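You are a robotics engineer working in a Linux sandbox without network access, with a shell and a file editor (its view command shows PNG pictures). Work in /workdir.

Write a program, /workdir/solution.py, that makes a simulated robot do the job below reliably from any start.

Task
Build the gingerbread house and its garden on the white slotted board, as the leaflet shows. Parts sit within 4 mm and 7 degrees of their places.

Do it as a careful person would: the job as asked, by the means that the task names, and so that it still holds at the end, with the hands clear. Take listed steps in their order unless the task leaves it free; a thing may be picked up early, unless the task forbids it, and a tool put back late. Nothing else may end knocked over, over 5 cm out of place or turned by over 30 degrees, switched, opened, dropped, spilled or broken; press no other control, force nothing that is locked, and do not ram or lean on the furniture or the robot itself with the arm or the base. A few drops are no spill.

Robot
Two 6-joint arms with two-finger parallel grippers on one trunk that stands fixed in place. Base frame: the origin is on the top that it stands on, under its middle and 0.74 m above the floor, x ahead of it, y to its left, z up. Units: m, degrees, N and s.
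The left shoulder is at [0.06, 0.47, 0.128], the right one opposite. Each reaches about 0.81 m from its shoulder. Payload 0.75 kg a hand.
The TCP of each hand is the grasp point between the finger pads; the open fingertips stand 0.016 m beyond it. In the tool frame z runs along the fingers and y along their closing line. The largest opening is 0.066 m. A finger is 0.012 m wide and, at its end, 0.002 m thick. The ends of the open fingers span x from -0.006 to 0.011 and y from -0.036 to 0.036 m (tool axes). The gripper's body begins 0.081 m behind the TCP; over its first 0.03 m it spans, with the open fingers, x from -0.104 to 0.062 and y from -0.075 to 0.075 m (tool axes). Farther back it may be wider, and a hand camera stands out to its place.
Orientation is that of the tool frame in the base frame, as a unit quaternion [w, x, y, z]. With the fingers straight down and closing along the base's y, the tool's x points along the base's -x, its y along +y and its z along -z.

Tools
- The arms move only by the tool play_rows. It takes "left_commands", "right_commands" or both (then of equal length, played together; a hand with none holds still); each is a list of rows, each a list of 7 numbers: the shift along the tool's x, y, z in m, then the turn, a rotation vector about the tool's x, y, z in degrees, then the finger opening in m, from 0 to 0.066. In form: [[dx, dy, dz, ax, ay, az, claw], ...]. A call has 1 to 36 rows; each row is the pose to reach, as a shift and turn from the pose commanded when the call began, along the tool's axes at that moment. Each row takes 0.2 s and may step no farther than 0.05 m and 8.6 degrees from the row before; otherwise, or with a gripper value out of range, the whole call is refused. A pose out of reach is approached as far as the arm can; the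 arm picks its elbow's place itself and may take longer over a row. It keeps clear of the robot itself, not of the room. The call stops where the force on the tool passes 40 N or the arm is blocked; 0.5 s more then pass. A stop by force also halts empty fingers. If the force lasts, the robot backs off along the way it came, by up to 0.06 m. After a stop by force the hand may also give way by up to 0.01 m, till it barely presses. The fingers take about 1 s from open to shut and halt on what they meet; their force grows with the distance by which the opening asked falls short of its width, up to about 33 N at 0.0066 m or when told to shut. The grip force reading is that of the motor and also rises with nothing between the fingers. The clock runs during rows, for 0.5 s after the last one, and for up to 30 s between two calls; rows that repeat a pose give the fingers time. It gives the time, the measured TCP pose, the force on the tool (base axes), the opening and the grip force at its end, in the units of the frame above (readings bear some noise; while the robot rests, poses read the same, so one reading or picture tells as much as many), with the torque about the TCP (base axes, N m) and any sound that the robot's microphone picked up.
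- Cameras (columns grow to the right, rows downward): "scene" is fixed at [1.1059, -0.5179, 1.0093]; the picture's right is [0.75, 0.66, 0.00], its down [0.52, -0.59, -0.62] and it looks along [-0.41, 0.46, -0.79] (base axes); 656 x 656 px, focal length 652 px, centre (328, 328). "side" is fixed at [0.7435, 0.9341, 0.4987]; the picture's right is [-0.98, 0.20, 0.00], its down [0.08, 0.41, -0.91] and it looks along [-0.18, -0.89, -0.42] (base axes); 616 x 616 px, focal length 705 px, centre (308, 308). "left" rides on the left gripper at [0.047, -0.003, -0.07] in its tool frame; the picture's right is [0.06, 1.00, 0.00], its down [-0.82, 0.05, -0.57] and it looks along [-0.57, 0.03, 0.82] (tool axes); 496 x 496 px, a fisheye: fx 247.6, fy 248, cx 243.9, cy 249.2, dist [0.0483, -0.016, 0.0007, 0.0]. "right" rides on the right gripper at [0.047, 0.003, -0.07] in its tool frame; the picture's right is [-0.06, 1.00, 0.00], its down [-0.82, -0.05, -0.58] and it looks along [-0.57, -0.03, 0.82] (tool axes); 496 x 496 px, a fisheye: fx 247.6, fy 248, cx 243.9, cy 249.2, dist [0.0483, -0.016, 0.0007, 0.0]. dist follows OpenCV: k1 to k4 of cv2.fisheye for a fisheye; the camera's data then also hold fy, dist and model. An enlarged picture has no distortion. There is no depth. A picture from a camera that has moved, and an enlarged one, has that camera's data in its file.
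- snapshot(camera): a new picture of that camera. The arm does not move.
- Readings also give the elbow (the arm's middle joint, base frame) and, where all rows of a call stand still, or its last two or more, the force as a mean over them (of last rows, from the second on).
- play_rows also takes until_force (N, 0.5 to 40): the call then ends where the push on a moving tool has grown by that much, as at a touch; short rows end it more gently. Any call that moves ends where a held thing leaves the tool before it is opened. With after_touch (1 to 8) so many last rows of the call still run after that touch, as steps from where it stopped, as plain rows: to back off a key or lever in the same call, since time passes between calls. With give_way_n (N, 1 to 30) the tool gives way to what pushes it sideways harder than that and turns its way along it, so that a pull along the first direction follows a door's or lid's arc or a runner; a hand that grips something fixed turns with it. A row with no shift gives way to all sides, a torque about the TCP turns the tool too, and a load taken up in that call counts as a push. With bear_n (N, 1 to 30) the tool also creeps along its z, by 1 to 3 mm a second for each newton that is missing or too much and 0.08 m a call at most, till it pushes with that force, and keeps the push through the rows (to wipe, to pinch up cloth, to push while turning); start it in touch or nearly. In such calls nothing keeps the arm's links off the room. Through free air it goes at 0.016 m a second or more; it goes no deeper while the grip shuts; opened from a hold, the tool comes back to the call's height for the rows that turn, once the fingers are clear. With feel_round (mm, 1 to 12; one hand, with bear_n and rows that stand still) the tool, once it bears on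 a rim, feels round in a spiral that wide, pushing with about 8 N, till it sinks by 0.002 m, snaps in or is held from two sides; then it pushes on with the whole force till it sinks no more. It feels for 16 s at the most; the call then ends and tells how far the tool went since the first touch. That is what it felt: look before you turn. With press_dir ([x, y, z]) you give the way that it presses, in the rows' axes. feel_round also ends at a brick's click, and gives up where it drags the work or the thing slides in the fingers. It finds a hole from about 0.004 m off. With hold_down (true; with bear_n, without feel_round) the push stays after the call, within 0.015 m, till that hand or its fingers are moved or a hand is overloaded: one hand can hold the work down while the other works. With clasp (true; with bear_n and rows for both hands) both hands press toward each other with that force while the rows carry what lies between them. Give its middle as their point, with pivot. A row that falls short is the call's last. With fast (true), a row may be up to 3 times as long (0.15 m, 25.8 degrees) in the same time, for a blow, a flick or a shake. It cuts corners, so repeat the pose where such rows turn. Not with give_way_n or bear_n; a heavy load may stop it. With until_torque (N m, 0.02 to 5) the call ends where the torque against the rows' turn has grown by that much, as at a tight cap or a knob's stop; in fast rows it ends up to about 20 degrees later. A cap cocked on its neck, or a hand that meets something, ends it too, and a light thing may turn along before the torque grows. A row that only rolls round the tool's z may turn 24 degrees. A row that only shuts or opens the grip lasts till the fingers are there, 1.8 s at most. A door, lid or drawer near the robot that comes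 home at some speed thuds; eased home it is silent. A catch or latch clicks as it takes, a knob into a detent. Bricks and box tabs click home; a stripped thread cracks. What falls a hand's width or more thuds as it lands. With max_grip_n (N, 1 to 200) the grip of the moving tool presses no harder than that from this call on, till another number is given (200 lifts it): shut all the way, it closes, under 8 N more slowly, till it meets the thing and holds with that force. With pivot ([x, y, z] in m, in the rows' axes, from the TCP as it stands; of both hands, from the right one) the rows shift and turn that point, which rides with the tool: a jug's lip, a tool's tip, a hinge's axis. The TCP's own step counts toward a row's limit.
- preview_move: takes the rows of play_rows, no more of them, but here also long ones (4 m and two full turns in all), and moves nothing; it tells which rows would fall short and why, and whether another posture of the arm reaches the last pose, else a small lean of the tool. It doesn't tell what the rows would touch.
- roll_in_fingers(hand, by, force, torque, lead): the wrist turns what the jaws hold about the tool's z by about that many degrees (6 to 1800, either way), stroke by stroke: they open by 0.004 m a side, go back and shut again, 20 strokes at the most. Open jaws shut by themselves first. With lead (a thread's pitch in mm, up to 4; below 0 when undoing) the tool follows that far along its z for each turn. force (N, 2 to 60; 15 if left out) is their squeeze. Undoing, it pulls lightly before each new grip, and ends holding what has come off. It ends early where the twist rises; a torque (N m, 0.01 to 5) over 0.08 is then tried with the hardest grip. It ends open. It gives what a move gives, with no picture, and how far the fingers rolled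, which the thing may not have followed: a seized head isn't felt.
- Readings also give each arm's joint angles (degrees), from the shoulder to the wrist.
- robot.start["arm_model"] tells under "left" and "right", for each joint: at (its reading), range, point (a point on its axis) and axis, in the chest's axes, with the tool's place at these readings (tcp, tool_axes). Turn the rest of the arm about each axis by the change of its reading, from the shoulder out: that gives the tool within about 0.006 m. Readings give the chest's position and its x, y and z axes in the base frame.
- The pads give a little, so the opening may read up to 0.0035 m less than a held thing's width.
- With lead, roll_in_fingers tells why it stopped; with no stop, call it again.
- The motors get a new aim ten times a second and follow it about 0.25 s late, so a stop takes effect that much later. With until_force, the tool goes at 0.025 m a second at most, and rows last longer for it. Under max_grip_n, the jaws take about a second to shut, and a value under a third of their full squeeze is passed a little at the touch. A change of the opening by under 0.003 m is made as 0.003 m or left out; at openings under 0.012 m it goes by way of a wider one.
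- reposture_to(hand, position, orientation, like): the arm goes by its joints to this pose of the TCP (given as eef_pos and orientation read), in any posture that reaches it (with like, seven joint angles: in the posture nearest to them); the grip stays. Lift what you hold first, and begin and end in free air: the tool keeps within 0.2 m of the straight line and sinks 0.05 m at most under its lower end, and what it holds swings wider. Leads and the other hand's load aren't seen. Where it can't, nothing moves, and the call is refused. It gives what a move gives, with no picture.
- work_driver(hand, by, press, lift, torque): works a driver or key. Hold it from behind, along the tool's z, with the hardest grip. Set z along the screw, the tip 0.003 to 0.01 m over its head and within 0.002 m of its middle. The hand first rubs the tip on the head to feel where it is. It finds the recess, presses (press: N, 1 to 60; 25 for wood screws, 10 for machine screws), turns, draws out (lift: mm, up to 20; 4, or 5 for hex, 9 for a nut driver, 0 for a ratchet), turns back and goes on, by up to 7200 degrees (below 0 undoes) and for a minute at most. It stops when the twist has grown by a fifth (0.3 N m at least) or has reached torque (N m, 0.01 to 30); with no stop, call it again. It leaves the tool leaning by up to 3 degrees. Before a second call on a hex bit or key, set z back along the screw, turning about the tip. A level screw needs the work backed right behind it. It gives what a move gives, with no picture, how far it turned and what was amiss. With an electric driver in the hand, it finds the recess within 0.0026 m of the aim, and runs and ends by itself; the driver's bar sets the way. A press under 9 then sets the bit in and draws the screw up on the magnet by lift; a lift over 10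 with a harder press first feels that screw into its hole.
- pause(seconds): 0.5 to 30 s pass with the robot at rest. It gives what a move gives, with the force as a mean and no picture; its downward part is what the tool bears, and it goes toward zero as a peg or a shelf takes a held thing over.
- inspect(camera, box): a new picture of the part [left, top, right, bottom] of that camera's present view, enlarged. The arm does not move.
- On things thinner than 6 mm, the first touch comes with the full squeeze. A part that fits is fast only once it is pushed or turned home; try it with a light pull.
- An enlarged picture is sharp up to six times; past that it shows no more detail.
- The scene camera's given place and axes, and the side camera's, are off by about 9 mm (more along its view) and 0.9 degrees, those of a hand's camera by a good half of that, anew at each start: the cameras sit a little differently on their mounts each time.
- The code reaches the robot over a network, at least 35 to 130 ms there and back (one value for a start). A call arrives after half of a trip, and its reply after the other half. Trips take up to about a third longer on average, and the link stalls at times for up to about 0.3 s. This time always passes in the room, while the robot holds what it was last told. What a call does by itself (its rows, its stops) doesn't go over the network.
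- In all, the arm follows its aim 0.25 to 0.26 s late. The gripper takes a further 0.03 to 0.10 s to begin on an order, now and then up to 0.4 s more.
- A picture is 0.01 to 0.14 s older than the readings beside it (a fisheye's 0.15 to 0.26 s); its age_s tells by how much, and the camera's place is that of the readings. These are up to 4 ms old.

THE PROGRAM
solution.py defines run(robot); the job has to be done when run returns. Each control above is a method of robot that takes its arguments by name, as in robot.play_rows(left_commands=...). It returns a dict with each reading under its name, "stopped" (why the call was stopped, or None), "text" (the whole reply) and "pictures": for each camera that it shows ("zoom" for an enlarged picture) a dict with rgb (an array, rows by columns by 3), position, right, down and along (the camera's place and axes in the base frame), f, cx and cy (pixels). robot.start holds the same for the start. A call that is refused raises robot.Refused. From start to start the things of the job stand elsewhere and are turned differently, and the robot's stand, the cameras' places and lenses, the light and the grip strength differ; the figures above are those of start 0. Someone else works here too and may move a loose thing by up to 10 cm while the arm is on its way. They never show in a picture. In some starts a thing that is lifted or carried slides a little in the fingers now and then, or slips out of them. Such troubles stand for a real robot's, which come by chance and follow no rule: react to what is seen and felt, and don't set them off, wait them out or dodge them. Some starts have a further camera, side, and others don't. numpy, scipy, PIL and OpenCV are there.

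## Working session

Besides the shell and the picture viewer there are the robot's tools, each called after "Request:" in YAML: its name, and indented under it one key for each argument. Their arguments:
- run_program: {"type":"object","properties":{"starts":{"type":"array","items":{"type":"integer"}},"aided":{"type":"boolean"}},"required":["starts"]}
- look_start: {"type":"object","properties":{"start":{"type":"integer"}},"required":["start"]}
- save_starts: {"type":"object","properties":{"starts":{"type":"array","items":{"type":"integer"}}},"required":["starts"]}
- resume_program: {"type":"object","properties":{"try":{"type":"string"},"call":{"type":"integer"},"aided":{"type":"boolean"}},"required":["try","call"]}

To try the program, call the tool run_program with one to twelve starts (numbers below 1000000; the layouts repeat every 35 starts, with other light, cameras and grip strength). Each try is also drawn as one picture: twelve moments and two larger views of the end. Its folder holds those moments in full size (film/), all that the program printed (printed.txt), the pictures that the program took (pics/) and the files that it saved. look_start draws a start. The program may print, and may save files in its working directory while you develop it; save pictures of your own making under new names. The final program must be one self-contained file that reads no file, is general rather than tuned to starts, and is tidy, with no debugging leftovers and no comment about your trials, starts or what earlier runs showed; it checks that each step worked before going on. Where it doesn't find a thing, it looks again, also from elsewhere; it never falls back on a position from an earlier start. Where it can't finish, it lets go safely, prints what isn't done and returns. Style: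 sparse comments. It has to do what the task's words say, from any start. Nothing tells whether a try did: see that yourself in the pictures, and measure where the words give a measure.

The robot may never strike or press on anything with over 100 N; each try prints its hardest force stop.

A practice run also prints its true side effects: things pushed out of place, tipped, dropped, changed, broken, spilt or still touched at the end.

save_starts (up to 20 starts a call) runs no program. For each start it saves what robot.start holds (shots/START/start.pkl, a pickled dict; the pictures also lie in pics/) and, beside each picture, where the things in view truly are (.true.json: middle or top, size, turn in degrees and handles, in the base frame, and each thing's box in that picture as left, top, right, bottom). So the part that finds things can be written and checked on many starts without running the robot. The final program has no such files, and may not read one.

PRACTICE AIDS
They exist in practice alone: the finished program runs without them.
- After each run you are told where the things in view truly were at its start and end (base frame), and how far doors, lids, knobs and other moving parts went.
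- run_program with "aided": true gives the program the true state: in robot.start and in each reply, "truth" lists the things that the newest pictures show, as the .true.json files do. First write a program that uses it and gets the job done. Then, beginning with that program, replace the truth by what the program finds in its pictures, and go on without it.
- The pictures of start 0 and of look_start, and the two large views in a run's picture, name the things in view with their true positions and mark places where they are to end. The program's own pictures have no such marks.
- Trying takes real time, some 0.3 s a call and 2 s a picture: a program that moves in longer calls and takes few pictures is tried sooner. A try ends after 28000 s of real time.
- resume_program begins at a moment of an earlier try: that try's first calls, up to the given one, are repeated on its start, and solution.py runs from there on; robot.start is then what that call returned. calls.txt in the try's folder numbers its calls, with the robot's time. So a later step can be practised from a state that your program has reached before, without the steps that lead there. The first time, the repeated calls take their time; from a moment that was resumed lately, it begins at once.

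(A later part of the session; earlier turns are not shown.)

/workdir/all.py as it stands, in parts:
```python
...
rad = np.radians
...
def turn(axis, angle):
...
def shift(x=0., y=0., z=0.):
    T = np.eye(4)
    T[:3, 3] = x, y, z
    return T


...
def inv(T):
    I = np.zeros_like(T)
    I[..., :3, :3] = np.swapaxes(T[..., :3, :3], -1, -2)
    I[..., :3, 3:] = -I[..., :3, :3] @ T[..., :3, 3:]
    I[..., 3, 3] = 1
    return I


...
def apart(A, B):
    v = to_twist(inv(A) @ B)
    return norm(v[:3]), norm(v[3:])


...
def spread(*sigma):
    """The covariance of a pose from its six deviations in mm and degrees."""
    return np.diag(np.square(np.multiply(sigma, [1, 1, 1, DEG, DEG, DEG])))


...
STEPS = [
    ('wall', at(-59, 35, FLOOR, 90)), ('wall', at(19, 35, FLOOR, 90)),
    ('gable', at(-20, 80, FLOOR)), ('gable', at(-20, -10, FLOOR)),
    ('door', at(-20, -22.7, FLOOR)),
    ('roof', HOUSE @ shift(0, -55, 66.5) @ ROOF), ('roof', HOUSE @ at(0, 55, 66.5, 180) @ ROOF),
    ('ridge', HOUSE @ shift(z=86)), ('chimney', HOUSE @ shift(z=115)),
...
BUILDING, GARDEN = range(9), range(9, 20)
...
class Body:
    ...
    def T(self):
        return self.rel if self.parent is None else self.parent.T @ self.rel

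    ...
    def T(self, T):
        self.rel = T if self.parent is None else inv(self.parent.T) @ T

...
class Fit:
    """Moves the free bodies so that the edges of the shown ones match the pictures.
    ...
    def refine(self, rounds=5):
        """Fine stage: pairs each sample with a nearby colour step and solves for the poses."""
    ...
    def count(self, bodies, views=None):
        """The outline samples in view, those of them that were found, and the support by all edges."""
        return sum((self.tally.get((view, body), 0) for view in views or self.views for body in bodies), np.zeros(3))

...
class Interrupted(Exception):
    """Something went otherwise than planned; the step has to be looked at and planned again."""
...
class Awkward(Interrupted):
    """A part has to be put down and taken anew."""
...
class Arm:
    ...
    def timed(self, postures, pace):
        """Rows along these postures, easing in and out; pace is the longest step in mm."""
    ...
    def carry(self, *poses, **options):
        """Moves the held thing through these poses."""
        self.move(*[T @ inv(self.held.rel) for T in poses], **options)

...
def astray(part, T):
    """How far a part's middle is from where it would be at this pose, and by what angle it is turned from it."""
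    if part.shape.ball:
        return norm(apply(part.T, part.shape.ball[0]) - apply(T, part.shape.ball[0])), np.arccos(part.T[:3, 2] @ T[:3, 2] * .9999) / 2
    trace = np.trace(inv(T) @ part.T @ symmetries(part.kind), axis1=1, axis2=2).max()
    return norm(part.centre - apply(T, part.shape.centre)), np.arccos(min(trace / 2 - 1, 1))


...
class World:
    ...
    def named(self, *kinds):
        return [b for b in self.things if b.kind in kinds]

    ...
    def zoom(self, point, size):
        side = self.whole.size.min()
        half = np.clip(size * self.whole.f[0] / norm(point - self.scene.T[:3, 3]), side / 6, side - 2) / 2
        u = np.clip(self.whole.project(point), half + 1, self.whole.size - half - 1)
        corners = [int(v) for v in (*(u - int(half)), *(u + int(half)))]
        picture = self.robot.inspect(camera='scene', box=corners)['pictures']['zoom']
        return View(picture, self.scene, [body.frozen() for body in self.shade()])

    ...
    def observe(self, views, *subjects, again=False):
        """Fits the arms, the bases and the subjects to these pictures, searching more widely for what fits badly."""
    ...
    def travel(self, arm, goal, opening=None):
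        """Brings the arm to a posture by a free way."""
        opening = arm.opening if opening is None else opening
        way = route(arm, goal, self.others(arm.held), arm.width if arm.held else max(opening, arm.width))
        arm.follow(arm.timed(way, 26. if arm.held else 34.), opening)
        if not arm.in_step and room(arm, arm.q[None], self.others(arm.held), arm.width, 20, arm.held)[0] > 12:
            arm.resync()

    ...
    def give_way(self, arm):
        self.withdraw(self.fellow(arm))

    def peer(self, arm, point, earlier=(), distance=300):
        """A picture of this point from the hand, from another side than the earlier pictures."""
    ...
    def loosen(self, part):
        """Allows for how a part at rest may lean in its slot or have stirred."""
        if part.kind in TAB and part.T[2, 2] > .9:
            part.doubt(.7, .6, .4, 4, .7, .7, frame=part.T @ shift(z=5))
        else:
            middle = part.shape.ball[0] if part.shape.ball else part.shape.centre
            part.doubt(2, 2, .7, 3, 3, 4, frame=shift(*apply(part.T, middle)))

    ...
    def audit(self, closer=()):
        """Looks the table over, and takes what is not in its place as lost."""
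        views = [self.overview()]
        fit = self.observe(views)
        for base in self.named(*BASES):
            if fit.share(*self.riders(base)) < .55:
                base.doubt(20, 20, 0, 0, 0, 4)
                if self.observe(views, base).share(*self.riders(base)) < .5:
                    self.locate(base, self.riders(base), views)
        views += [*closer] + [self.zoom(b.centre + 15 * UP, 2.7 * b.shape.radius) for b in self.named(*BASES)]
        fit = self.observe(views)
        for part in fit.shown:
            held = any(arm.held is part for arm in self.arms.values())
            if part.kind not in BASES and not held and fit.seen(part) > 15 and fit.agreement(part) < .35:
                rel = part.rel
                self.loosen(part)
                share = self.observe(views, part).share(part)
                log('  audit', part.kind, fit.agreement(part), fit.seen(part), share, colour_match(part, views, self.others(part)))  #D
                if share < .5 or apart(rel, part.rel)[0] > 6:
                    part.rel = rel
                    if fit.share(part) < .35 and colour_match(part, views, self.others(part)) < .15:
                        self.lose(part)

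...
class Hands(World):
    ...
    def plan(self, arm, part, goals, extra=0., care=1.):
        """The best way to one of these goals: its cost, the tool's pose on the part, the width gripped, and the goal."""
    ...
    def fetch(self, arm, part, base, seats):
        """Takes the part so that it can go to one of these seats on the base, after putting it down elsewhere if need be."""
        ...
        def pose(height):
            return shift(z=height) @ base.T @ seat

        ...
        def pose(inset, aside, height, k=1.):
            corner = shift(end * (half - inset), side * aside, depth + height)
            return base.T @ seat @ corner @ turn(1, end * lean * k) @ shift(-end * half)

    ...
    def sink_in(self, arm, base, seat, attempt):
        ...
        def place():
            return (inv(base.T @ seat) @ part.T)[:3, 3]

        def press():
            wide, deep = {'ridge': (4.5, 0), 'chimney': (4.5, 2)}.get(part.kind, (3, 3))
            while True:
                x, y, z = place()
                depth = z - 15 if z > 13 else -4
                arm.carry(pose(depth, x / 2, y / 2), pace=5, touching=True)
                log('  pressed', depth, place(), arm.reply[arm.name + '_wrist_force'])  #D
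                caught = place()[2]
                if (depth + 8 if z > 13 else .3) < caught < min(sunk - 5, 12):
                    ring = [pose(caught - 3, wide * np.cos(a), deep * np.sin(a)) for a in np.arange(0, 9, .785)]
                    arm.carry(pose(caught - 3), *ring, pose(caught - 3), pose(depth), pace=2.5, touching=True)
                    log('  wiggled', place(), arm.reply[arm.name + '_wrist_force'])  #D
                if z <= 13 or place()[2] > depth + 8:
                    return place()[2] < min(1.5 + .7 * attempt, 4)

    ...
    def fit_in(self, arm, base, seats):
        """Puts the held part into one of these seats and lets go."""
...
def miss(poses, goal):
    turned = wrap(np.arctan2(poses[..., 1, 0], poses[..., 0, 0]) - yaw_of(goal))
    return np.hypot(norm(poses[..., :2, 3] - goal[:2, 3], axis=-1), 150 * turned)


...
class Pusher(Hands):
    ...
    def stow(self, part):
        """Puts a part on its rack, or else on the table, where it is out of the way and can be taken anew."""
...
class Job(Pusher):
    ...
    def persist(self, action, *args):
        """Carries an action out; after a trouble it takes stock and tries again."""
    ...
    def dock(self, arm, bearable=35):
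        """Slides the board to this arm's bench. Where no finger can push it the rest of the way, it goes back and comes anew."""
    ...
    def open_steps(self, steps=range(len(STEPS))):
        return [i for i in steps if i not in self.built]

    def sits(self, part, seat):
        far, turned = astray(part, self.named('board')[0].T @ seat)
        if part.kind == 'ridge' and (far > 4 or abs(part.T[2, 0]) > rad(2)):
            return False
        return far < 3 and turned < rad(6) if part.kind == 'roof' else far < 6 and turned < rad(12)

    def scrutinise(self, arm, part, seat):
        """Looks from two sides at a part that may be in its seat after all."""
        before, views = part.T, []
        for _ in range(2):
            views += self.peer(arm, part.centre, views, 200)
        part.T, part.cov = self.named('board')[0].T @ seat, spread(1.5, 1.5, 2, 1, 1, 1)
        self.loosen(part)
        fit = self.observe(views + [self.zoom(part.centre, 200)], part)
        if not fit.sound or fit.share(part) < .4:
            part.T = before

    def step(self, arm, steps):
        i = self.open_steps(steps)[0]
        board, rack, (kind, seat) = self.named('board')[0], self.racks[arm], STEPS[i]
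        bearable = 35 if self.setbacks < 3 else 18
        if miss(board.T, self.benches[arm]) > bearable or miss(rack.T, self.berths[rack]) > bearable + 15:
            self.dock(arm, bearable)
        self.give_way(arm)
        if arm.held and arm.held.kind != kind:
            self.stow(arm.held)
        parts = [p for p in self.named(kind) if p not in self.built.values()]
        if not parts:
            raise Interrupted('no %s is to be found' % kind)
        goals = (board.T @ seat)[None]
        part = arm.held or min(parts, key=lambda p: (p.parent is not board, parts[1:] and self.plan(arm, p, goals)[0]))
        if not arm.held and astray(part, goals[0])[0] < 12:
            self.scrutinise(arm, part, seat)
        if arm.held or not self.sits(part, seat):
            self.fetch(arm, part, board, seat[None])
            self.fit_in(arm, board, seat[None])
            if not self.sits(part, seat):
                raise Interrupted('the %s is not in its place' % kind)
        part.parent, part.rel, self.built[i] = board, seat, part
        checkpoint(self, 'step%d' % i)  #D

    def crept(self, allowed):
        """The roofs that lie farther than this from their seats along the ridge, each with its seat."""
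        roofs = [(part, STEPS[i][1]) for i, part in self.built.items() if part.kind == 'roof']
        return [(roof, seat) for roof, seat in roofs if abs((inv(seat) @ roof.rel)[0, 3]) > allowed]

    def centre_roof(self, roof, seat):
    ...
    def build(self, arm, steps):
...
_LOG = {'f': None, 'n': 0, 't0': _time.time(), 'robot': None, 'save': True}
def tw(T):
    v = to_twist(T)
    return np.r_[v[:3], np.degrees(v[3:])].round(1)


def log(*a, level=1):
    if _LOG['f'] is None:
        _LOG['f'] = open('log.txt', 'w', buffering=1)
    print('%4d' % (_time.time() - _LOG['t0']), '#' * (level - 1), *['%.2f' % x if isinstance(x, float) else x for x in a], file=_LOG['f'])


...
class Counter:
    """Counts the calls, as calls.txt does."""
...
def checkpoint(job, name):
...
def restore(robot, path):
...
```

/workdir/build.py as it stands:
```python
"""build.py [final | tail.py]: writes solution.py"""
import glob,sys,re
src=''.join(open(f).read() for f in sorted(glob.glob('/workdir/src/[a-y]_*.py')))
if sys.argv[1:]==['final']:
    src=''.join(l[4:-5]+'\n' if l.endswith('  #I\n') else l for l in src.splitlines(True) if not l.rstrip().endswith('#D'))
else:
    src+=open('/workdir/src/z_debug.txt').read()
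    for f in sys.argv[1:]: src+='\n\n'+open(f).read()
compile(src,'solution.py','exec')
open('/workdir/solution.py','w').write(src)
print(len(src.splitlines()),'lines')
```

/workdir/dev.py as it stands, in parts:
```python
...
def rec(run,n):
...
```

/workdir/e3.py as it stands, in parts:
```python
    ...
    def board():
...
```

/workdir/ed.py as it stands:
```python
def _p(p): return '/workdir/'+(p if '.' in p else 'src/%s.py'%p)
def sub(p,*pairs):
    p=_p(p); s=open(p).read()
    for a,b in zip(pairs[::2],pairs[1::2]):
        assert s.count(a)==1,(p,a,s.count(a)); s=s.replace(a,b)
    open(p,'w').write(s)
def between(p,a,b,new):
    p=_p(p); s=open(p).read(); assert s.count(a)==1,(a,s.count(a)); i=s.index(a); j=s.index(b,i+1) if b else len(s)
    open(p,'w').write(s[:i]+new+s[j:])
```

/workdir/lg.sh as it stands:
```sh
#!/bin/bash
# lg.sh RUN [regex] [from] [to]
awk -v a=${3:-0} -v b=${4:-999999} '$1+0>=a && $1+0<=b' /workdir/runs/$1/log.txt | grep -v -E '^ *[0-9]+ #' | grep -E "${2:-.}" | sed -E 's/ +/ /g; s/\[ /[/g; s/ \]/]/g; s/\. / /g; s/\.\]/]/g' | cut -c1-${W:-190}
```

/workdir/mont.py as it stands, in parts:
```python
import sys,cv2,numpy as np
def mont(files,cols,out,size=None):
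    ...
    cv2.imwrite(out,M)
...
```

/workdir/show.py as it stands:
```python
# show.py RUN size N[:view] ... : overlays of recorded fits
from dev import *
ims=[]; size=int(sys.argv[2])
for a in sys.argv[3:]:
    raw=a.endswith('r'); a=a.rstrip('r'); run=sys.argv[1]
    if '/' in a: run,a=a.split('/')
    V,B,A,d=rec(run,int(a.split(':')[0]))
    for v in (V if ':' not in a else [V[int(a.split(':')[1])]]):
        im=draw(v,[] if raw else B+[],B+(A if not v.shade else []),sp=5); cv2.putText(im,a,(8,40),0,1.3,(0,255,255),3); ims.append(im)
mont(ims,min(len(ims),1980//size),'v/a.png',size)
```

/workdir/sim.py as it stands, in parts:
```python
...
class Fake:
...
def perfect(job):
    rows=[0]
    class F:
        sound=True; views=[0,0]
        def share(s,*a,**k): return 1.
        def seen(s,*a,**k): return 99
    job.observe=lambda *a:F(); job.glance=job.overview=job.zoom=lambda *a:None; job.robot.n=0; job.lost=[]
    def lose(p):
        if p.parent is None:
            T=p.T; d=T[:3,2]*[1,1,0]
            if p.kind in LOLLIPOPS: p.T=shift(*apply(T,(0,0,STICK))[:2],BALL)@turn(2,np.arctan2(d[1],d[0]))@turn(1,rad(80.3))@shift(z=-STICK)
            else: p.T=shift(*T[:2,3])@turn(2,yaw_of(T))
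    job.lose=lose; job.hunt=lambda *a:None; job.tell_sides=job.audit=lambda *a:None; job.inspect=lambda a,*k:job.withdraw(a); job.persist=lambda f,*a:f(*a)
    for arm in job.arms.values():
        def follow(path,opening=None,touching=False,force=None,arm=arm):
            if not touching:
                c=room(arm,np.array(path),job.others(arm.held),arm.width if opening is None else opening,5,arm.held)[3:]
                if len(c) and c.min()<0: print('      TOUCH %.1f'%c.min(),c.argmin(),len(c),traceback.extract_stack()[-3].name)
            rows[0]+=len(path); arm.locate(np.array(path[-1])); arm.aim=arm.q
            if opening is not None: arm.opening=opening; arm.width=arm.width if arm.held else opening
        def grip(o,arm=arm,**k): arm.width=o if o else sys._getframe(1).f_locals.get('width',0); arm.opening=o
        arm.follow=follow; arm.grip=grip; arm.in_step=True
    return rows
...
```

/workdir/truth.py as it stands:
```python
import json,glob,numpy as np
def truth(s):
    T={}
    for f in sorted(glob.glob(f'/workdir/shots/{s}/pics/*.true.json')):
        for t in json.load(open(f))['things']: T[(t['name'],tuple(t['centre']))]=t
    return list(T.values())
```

```bash
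cd /workdir && cat > p.py <<'E'
from ed import *
sub('f_world',
'''        """Brings the arm to a posture by a free way."""''','''        """Brings the arm to a posture by a free way. The fingers close only on arrival, as something may stand between them."""''',
'''        arm.follow(arm.timed(way, 26. if arm.held else 34.), opening)
''','''        path = arm.timed(way, 26. if arm.held else 34.)
        arm.follow(path, [max(opening, arm.opening)] * (len(path) - 2) + [opening] * 2)
''',
'''                rel = part.rel
                self.loosen(part)
                share = self.observe(views, part).share(part)
''','''                rel, expected = part.rel, part.T
                self.loosen(part)
                share = self.observe(views, part).share(part)
                far, turned = astray(part, expected)
''',
'''if share < .5 or apart(rel, part.rel)[0] > 6:''','''if share < .5 or far > 6 or turned > rad(12):''')
sub('g_hands',
'''            wide, deep = {'ridge': (4.5, 0), 'chimney': (4.5, 2)}.get(part.kind, (3, 3))
            while True:''','''            while True:''',
'''                    ring = [pose(caught - 3, wide * np.cos(a), deep * np.sin(a)) for a in np.arange(0, 9, .785)]
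                    arm.carry(pose(caught - 3), *ring, pose(caught - 3), pose(depth), pace=2.5, touching=True)
''','''                    wiggle(caught - 3)
                    arm.carry(pose(caught - 3), pose(depth), pace=2.5, touching=True)
''',
'''        def press():
''','''        def wiggle(height):
            if part.kind == 'ridge':
                # A gable may lean outward, and has to be fetched with the notch.
                for end in (1, -1, 1, -1):
                    arm.carry(pose(height, 4.5 * end), pace=2.5, touching=True, force=3 * end * pose(0)[:3, 0])
                    log('  fetched', place(), arm.reply[arm.name + '_wrist_force'])  #D
            else:
                wide, deep = (4.5, 2) if part.kind == 'chimney' else (3, 3)
                ring = [pose(height, wide * np.cos(a), deep * np.sin(a)) for a in np.arange(0, 9, .785)]
                arm.carry(pose(height), *ring, pace=2.5, touching=True)

        def press():
''')
between('i_job','    def scrutinise(','    def crept(','''    def scrutinise(self, arm, part, seat):
        """Looks from two sides at a part that is in or near its seat, and tells whether it sits."""
        before, views, fits = part.T, [], []
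        for _ in range(2):
            views += self.peer(arm, part.centre, views, 200)
        views.append(self.zoom(part.centre, 200))
        part.T, part.cov = self.named('board')[0].T @ seat, spread(1.5, 1.5, 2, 1, 1, 1)
        self.loosen(part)
        fit = self.observe(views, part)
        if not fit.sound or fit.share(part) < .4:
            part.T = before
        elif part.kind == 'ridge':
            # A ridge that rides on one gable looks much like one that lies in both, so each case gets a fit of its own.
            for end in (0, 1, -1):
                part.T = self.named('board')[0].T @ seat @ shift(2.5 * end, 0, 3 * abs(end)) @ turn(1, rad(4 * end))
                fit = Fit(views, [part], {part: spread(1.3 + abs(end), .8, .7, 3, .4, .7)}, self.things, spacing=2.).refine()
                fits.append((fit.count([part])[2], part.T))
            part.T = max(fits, key=lambda f: f[0])[1]
            log('RIDGE', *[(round(s), tw(inv(self.named('board')[0].T @ seat) @ T)[[0, 2, 4]]) for s, T in fits])  #D
        return self.sits(part, seat)

    def step(self, arm, steps):
        i = self.open_steps(steps)[0]
        board, rack, (kind, seat) = self.named('board')[0], self.racks[arm], STEPS[i]
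        bearable = 35 if self.setbacks < 3 else 18
        if miss(board.T, self.benches[arm]) > bearable or miss(rack.T, self.berths[rack]) > bearable + 15:
            self.dock(arm, bearable)
        self.give_way(arm)
        if kind == 'chimney' and self.setbacks and not self.scrutinise(arm, self.built[i - 1], STEPS[i - 1][1]):
            del self.built[i - 1]
            return
        if arm.held and arm.held.kind != kind:
            self.stow(arm.held)
        parts = [p for p in self.named(kind) if p not in self.built.values()]
        if not parts:
            raise Interrupted('no %s is to be found' % kind)
        goals = (board.T @ seat)[None]
        part = arm.held or min(parts, key=lambda p: (p.parent is not board, parts[1:] and self.plan(arm, p, goals)[0]))
        if arm.held or astray(part, goals[0])[0] > 12 or not self.scrutinise(arm, part, seat):
            self.fetch(arm, part, board, seat[None])
            self.fit_in(arm, board, seat[None])
            if not (self.scrutinise(arm, part, seat) if kind == 'ridge' else self.sits(part, seat)):
                raise Interrupted('the %s is not in its place' % kind)
        part.parent, part.rel, self.built[i] = board, seat, part
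        checkpoint(self, 'step%d' % i)  #D

''')
E
python3 p.py && sed -i 's/room(arm,np.array(path),job.others(arm.held),arm.width if opening is None else opening,5,arm.held)/room(arm,np.array(path),job.others(arm.held),arm.width if opening is None else np.ravel(opening)[0],5,arm.held)/; s/if opening is not None: arm.opening=opening; arm.width=arm.width if arm.held else opening/if opening is not None: arm.opening=np.ravel(opening)[-1]; arm.width=arm.width if arm.held else arm.opening/; s/job.tell_sides=job.audit=lambda \*a:None;/job.tell_sides=job.audit=lambda *a:None; job.scrutinise=lambda a,p,S:job.sits(p,S);/' sim.py
cat > x6.py <<'E'
RESUME = '/workdir/runs/025_start242/cp_trouble393.pkl'
_LOG.update(limit=5, row=5, budget=6000)


def run(robot):
    try:
        robot = Counter(robot)
        job = restore(robot, RESUME)
        arm = job.arms['right']
        first = [Awkward('the chimney does not go in')]
        def step(*a):
            if first: raise first.pop()
            job.step(*a)
        job.persist(step, arm, BUILDING)
        job.build(arm, BUILDING)
    except Exception:
        log(traceback.format_exc()); print(traceback.format_exc()[-200:])
E
python3 build.py x6.py
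```

```text
2621 lines
```

Request:
resume_program:
  try: "025_start242"
  call: 393

```text
start 242: the program ran to its end; ended at 915 s after 90 calls; force stops 0; side effects: none; picture: runs/026_start242/film.png
truly, at the start (base frame, m): slotted house board middle [0.532, -0.018, 0.01], turned 170.0 degrees; gingerbread wall middle [0.476, -0.422, 0.041], turned 80.0 degrees; gingerbread wall middle [0.449, -0.238, 0.041], turned 80.0 degrees; gingerbread gable middle [0.502, -0.281, 0.056], turned 80.0 degrees; gingerbread gable middle [0.423, -0.379, 0.056], turned 80.0 degrees; chocolate door biscuit middle [0.529, -0.456, 0.034], turned 80.0 degrees; gingerbread roof middle [0.613, -0.374, 0.026], turned -107.0 degrees; gingerbread roof middle [0.656, -0.251, 0.026], turned 169.0 degrees; gingerbread ridge middle [0.561, -0.282, 0.026], turned 80.0 degrees; gingerbread chimney middle [0.348, -0.405, 0.012], turned 3.0 degrees; notched tree biscuit middle [0.44, 0.225, 0.047], turned 90.0 degrees; pointed tree biscuit middle [0.44, 0.335, 0.047], turned 90.0 degrees; gingerbread man middle [0.548, 0.28, 0.038], turned 90.0 degrees; snowman biscuit middle [0.548, 0.36, 0.037], turned 90.0 degrees; gingerbread fence middle [0.602, 0.198, 0.027], turned 90.0 degrees; gingerbread fence middle [0.602, 0.28, 0.027], turned 90.0 degrees
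truly, at the end (base frame, m): slotted house board middle [0.494, -0.246, 0.01], turned 179.0 degrees; gingerbread wall middle [0.552, -0.281, 0.042], turned 89.0 degrees; gingerbread wall middle [0.474, -0.28, 0.042], turned 89.0 degrees; gingerbread gable middle [0.513, -0.326, 0.057], turned -1.0 degrees; gingerbread gable middle [0.514, -0.236, 0.057], turned 179.0 degrees; chocolate door biscuit middle [0.514, -0.224, 0.035], turned 0.0 degrees; gingerbread roof middle [0.476, -0.281, 0.102], turned 89.0 degrees; gingerbread roof middle [0.551, -0.282, 0.102], turned 89.0 degrees; gingerbread ridge middle [0.514, -0.28, 0.113], turned 89.0 degrees; gingerbread chimney middle [0.514, -0.28, 0.138], turned -90.0 degrees; notched tree biscuit middle [0.377, 0.466, 0.047], turned 90.0 degrees; pointed tree biscuit middle [0.377, 0.575, 0.047], turned 90.0 degrees; gingerbread man middle [0.485, 0.521, 0.038], turned 90.0 degrees; snowman biscuit middle [0.486, 0.601, 0.037], turned 90.0 degrees; gingerbread fence middle [0.539, 0.438, 0.027], turned 90.0 degrees; gingerbread fence middle [0.539, 0.52, 0.027], turned 90.0 degrees
```

```bash
cd /workdir && W=200 ./lg.sh 026_start242 . | grep -v "observe h \|observe s" | head -50; cat endv.py; for r in 241 244 245 211 212 213 214; do W=200 ./lg.sh 025_start$r 'ROOFS|DONE' | sed 's/array//g' | tr '\n' ' '; echo; done; grep -h " leg " runs/025_*/log.txt | head -20 | sed -E 's/ +/ /g' | cut -c1-110
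```

```text
 788 TROUBLE step Awkward('the chimney does not go in') call 393 at ['step']
 788 CHECKPOINT trouble393 call 393 cpu 1 robot t 771.40
 809 observe hs share 0.98 541 | chimney 0.87/68 [0.3 0 2.2 -0.1 0.4 0.4] rec 3
 809 sides [np.float64(48.28824234008789), np.float64(41.6231689453125)]
 818 observe hs share 0.99 679 | chimney 0.95/67 [-0.6 -0.3 -0.5 0.3 1.4 0.6] rec 4
 827 observe hhs share 0.81 2572 | ridge 0.57/208 [-2 -1.3 1.6 -2.3 -2.4 -0.7] rec 7
 828 RIDGE (112, array([-0.9, 0.1, -0.4])) (79, array([1.6, 2.8, 3.8])) (221, array([-3.4, 1.7, -3.9]))
 828 CHECKPOINT bench_right call 415 cpu 8 robot t 801.20
 838 observe hhs share 0.82 3063 ground 0.82 wider 1 1 2 | ridge 0.50/271 [0.8 -0.5 0.5 -1.5 -0.8 -0.1] rec 10
 839 RIDGE (181, array([0.1, 0.3, -0.1])) (108, array([1.8, 3.9, 4.1])) (244, array([-3.1, 2.3, -3.6]))
 839 FETCH ridge 2.49 inf [18 0 36] tilt 0.00
 849 gripped 7.00 30.90 [-0.8 0.2 -0.1 0.1 0 0.2]
 855 observe hs share 0.76 1155 | ridge 0.87/207 [-2.5 0.1 -1.5 0.3 1.2 -0.1] rec 12
 858 above [0 0] [0.41 -0.37 28.27] [-0.2 -0.1 0]
 859 touched [-0.46 -0.02 20.23] [1.3, 0.1, 2.8]
 861 pressed 5.23 [-0.36 -0.82 3.61] [2.7, 0.4, 1.9]
 863 pressed -4 [-0.75 0.39 -1.71] [5.9, 1.7, 9.6]
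 869 observe hs share 0.79 1529 | ridge 0.68/213 [-0.4 -0 0.4 -0.1 1.9 0.5] rec 13
 869 RESULT ridge [-0.4 -0 0.4 -0.1 1.9 0.5] 0
 878 observe hhs share 0.82 3011 | ridge 0.72/270 [-0.9 -0.1 1.9 -0.7 3.3 0.2] rec 16
 878 RIDGE (238, array([0.2, 0.8, 0.6])) (251, array([1.9, 1.9, 3.4])) (111, array([-2.6, 3 , -4.1]))
 878 TROUBLE step Interrupted('the ridge is not in its place') call 443 at ['step']
 878 CHECKPOINT trouble443 call 443 cpu 16 robot t 848.40
 896 observe hhs share 0.85 3297 | ridge 0.66/285 [-0.2 1 2.4 0.3 2.8 0.5] rec 21
 896 RIDGE (245, array([0.3, 1.3, 0.8])) (200, array([2.3, 1.7, 3.8])) (94, array([-2 , 3.5, -3.9]))
 896 CHECKPOINT step7 call 453 cpu 21 robot t 863.60
 896 FETCH chimney 1.61 inf [0 0 21] tilt 10.00
 904 gripped 22.00 31.40 [-0.4 -0.6 1 0.1 -0.1 -0.3]
 913 observe hs share 0.78 1373 | chimney 0.70/112 [0 0.1 -0.9 0.2 0.1 -0.1] rec 23
 913 sides [np.float64(74.21134185791016), np.float64(60.064290046691895)]
 916 above [0 0] [-0.15 0.08 16.61] [-0 0 0.1]
 917 touched [0.53 0.05 5.62] [2.2, 1.4, 2.3]
 920 pressed -4 [-0.87 1.84 0.83] [5.7, 1.6, 10.8]
 928 wiggled [-1.07 0.62 -0.79] [10.9, 3.2, 2.8]
 933 observe hs share 0.85 1653 | chimney 0.85/131 [-0.6 1.3 0.6 2.4 -2.3 0.8] rec 24
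 933 RESULT chimney [-0.6 1.3 0.6 2.4 -2.3 0.8] 0
 933 CHECKPOINT step8 call 473 cpu 24 robot t 900.10
 949 audit chimney 0.34 227.00 0.88 0.22
 953 observe hhs share 0.86 3102 | roof 0.60/295 [0.3 1.2 -0.3 0.7 0.3 -0.5] | roof 0.78/339 [-0.6 0.5 -0 0.6 0 -0] rec 30
 953 ROOFS [array([0.3, 1.2, -0.3]), array([-0.6, 0.5, -0])]
# endv.py RUN... : the last hand views and board zoom of each run, cropped round the board
from dev import *
ims=[]; S=int(os.environ.get('S',400))
for run in sys.argv[1:]:
    n=max(int(f[-7:-4]) for f in glob.glob(f'runs/{run}/rec*.pkl'))
    for m in range(n,n-12,-1):
        V,B,A,d=rec(run,m)
        if len(V)>=5: break
    c=apply([b for b in B if b.kind=='board'][0].T,(0,-10,40))
    for v in [v for v in V if v.dist is not None][:2]+[V[-1]]:
        u=v.project(c); h=330/2*v.f[0]/norm(c-v.camera.T[:3,3]); k=S/2/h
        M=np.array([[k,0,S/2-k*u[0]],[0,k,S/2-k*u[1]]]); im=cv2.warpAffine(v.rgb[...,::-1].astype(np.uint8),M,(S,S),flags=cv2.INTER_CUBIC)
        cv2.putText(im,run[-3:],(6,24),0,.8,(0,255,255),2); ims.append(im)
cv2.imwrite('v/a.png',np.vstack([np.hstack(ims[i:i+3]) for i in range(0,len(ims),3)]))
 690 ROOFS [([-0.7, 0.9, 0.4]), ([-0.9, 0.3, -0])]  772 ROOFS [([-0.9, 0.6, 0.2]), ([-1.1, 0.1, -0.1])] 1596 ROOFS [([-0.8, 0.7, 0.2]), ([-1.2, -0 , -0.1])] 1708 ROOFS [([-0.9, 0.8, -0.2]), ([-1.7, 0.6, -0.1])] 1708 DONE [] [12, 8, 6] 
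 837 ROOFS [([-0.4, 0.1, 0.1]), ([-1.4, 0.7, -0])]  922 ROOFS [([-0.5, 0.5, 0.1]), ([-1.5, 0.7, -0.3])] 1636 ROOFS [([-0.4, 0.5, 0.1]), ([-1.3, 0.9, -0.2])] 1766 ROOFS [([-0.7, 0.2, 0.3]), ([-1.3, 1 , -0.1])] 1766 DONE [] [4, 4, 13] 
 696 ROOFS [([1.1, 0.5, 0.4]), ([0.5, 0.4, 0])]  805 ROOFS [([-0.3, 0.6, 0.3]), ([1.4, 0.5, 0.1])] 1577 ROOFS [([-0.4, 0.7, 0.1]), ([1.4, 0.4, 0.2])] 1699 ROOFS [([-1.2, 0.3, -0.3]), ([1.4, 0.5, 0.2])] 1699 DONE [] [21, 8, 40] 
 767 ROOFS [([0.4, 0.5, 0.2]), ([0.8, 0.8, 0.1])]  875 ROOFS [([0.4, 0.5, 0.4]), ([0.8, 0.7, -0.2])] 1631 ROOFS [([0.5, 0.4, 0.3]), ([0.9, 1 , -0.4])] 1743 ROOFS [([0.6, 0.4, 0.2]), ([0.3, 0 , -0.3])] 1743 DONE [] [23, 13, 12] 
 724 ROOFS [([-0.9, 0.4, -0.1]), ([-2.2, 0.6, -0])]  867 ROOFS [([-0.8, 0.4, -0]), ([-2.1, 0.7, -0.2])] 1690 ROOFS [([-0.7, 0.4, 0.2]), ([-2.1, 1 , -0.1])] 1795 ROOFS [([-0.6, 0.6, -0.2]), ([-2.2, 0.8, -0.2])] 1795 DONE [] [12, 9, 18] 
 780 ROOFS [([1.1, 0.6, 0.1]), ([-0.3, -0.1, -0.1])]  847 ROOFS [([1.1, 0.7, 0.3]), ([-0.5, 0.7, 0])] 1649 ROOFS [([1.4, 0.4, 0.1]), ([-0.8, 0.3, -0.2])] 1783 ROOFS [([1.2, 0.5, -0]), ([-0.7, 0.5, -0.2])] 1783 DONE [] [12, 12, 16] 
 686 ROOFS [([-0.7, 0.3, -0]), ([0.5, 0.9, 0.1])]  798 ROOFS [([-1.2, 0.3, -0]), ([0.5, 0.7, -0.2])] 1638 ROOFS [([-1 , -0.1, 0.1]), ([0.6, 0.9, 0])] 1744 ROOFS [([-1 , 0.4, 0.2]), ([0.4, 1.1, -0.3])] 1744 DONE [] [11, 17, 9] 
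 222 leg 25 [ 1.73 -0.08 2.49] [ 1.73 -0.08 0. ] [7.5, -11.4, -2.7]
 228 leg 164.88 [-0.5 1.88 1.51] [1.23 1.8 0. ] [7.6, -9.3, -2.2]
 310 leg 25 [ 5.84 -6.1 1.62] [ 5.84 -6.1 0. ] [5.8, 13.2, -2.0]
 317 leg 159.43 [-1.63 -1.85 1.22] [ 4.21 -7.95 0. ] [4.6, 10.5, -3.5]
 365 leg 25 [ -6.11 -11.93 0.78] [ -6.11 -11.93 0. ] [-6.2, 11.8, 1.7]
 369 leg 119.14 [-0.44 4.01 0.33] [-6.56 -7.91 0. ] [-6.7, 14.1, 3.1]
 389 leg 25 [-6.44 -8.19 0.73] [-6.44 -8.19 0. ] [-7.2, 15.0, 3.6]
 393 leg 117.38 [-4.93 -0.49 -0.12] [-11.37 -8.68 -0.12] [-6.0, 17.1, 3.8]
 813 leg 25 [-4.51 12.54 0.27] [-4.51 12.54 0. ] [-8.2, -12.9, 5.2]
 819 leg 174.79 [-4.36 -0.92 -0.16] [-8.87 11.62 -0.16] [-6.6, -13.7, 2.5]
 836 leg 25 [-7.51 10.92 0.8 ] [-7.51 10.92 0. ] [-5.5, -15.2, 4.3]
 841 leg 174.80 [-4.82 -0.89 0.44] [-12.33 10.03 0. ] [-6.0, -20.0, 5.2]
1648 leg 25 [ -4.03 -12.24 0.28] [ -4.03 -12.24 0. ] [-9.2, 13.6, 5.1]
1657 leg 181.43 [-5.13 -0.1 0.3 ] [ -9.15 -12.34 0. ] [-7.5, 16.1, 5.8]
1680 leg 25 [2.45 4.83 0.54] [2.45 4.83 0. ] [7.1, -9.7, -2.2]
1686 leg 154.33 [-1.63 0.93 0.56] [0.82 5.76 0. ] [5.8, -6.9, -2.2]
1703 leg 25 [ 0.58 -1.39 0.07] [ 0.58 -1.39 0. ] [6.8, 6.7, -1.6]
1707 leg 160.48 [-0.67 2.95 -0.55] [-0.1 1.56 -0.55] [-1.2, 4.3, -4.6]
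 197 leg 25 [4.64 1.57 3.61] [4.64 1.57 0. ] [9.5, -11.4, -2.7]
 204 leg 175.33 [-0.81 -0.65 2.95] [3.82 0.93 0. ] [8.0, -7.2, -2.8]
```

```bash
cd /workdir && python3 show.py 026_start242 640 12:0 12:1 025_start242/59:1 16:0r 16:1r 16:2
```

```text
(no output)
```

View /workdir/v/a.png

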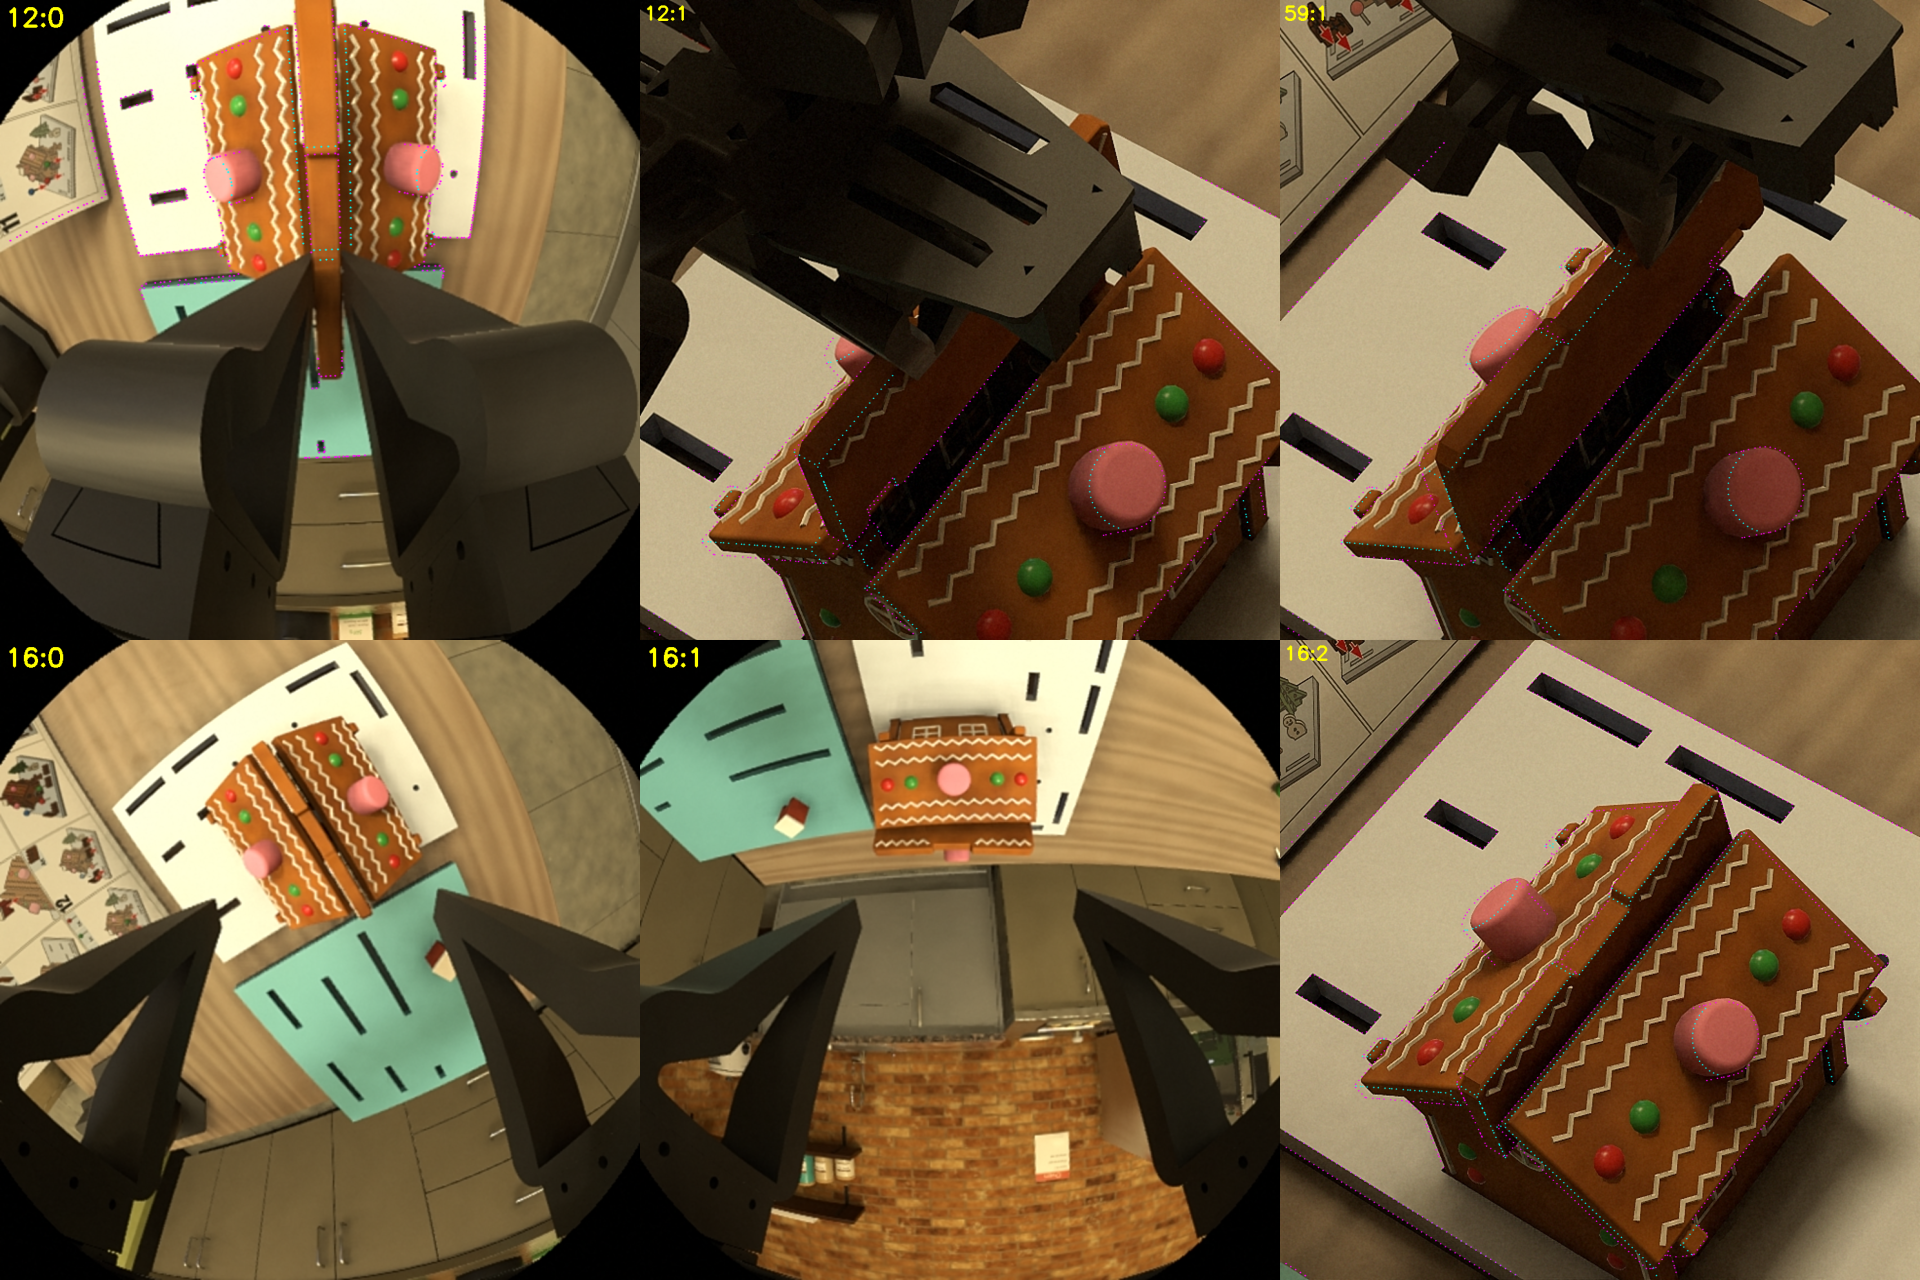

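```bash
cd /workdir && cat > t55.py <<'E'
from dev import *
import re
cases=[('026_start242',n) for n in (7,10,16,21,30)]
for d in sorted(glob.glob('runs/02[45]_*')):
    L=[l for l in open(d+'/log.txt') if not re.match(r' *\d+ #',l)]
    cases+=[(d[5:],int(L[i-1].split()[-1])) for i,l in enumerate(L) if 'ROOFS' in l][:1]
cases+=[('021_start193',None),('025_start242',60),('024_start209',None),('020_start195',None),('025_start244',None)]
for d,n in cases[int(sys.argv[1])::2]:
    if n is None:
        L=[l for l in open('runs/'+d+'/log.txt') if not re.match(r' *\d+ #',l)]; n=[int(L[i-1].split()[-1]) for i,l in enumerate(L) if 'RESULT ridge' in l][0]
    V,B,A,r=rec(d,n); board=[b for b in B if b.kind=='board'][0]; ridge=[b for b in B if b.kind=='ridge'][0]
    seat=board.T@STEPS[7][1]; res=[]
    for sz,st,h in ((.7,.4,3),(.3,.15,3),(.5,.2,2.5)):
        out=[]
        for t in (0,1,-1):
            best=0
            for x in ((0,) if t==0 else (0,3)):
                ridge.T=seat@shift(x*t,0,h*abs(t))@turn(1,rad(h*1.27*t))
                f=Fit(V,[ridge],{ridge:spread(1.3,.8,sz,3,st,.7)},B,spacing=2.).refine()
                best=max(best,f.count([ridge])[2])
            out.append(best)
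        res.append('%.2f'%(max(out[1:])/out[0]))
    ridge.T=seat@shift(0,0,1.5); f=Fit(V,[ridge],{ridge:spread(2,.8,1.5,3,2,.7)},B,spacing=2.).refine().refine()
    print(d,n,len(V),*res,tw(inv(seat)@ridge.T)[[0,2,4]],flush=True)
E
(python3 t55.py 0 > v/o1.txt & python3 t55.py 1 > v/o2.txt; wait); sort v/o1.txt v/o2.txt | sed -E "s/ +/ /g"
```

```text
020_start195 64 2 0.94 0.93 0.94 [ 0.1 -0.2 0.3]
021_start193 53 2 2.48 2.65 2.67 [-1. 1.9 3.4]
024_start204 63 3 0.55 0.55 0.52 [ 0.6 -0.2 0.3]
024_start205 63 3 0.71 0.67 0.74 [-0.4 0.1 0.3]
024_start206 54 3 0.56 0.51 0.59 [ 0.9 0.5 -1. ]
024_start207 65 3 0.67 0.70 0.69 [ 0.1 0.3 -0.1]
024_start208 65 3 0.78 0.72 0.78 [ 0.3 -0.2 0.1]
024_start209 54 2 0.97 0.97 0.97 [-2.1 1. 0.8]
024_start209 64 3 0.82 0.76 0.82 [-1.3 0.6 -0. ]
024_start210 73 3 0.66 0.67 0.68 [-0.1 2.2 0.1]
024_start238 65 3 0.80 0.79 0.82 [ 0.1 -0.5 -0.1]
025_start211 62 3 0.56 0.49 0.60 [ 0. -0.3 0.2]
025_start212 58 3 0.75 0.78 0.80 [-0.7 0.3 0.2]
025_start213 57 3 0.45 0.39 0.50 [ 0.5 -0.4 0.1]
025_start214 56 3 0.78 0.74 0.78 [0.4 0. 0.5]
025_start241 52 3 0.75 0.69 0.84 [ 1.4 1. -1.9]
025_start242 60 2 1.55 1.28 1.56 [ 1.8 1.7 -3.2]
025_start244 60 2 0.88 0.91 0.94 [-2.1 0.6 1.8]
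025_start244 68 3 0.78 0.73 0.79 [ 0.2 0.1 -0.3]
025_start245 50 3 0.95 0.92 0.91 [ 0.6 -0.1 -0.8]
026_start242 10 3 1.40 1.31 1.41 [ 1.5 2.1 -2.9]
026_start242 16 3 1.35 1.34 1.33 [-0.6 2. 3.3]
026_start242 21 3 1.23 1.80 1.60 [-0.7 2.1 3.4]
026_start242 30 3 0.71 0.76 0.75 [-0. 0. -0.2]
026_start242 7 3 2.04 1.78 2.13 [ 0.6 1.2 -3.2]
```

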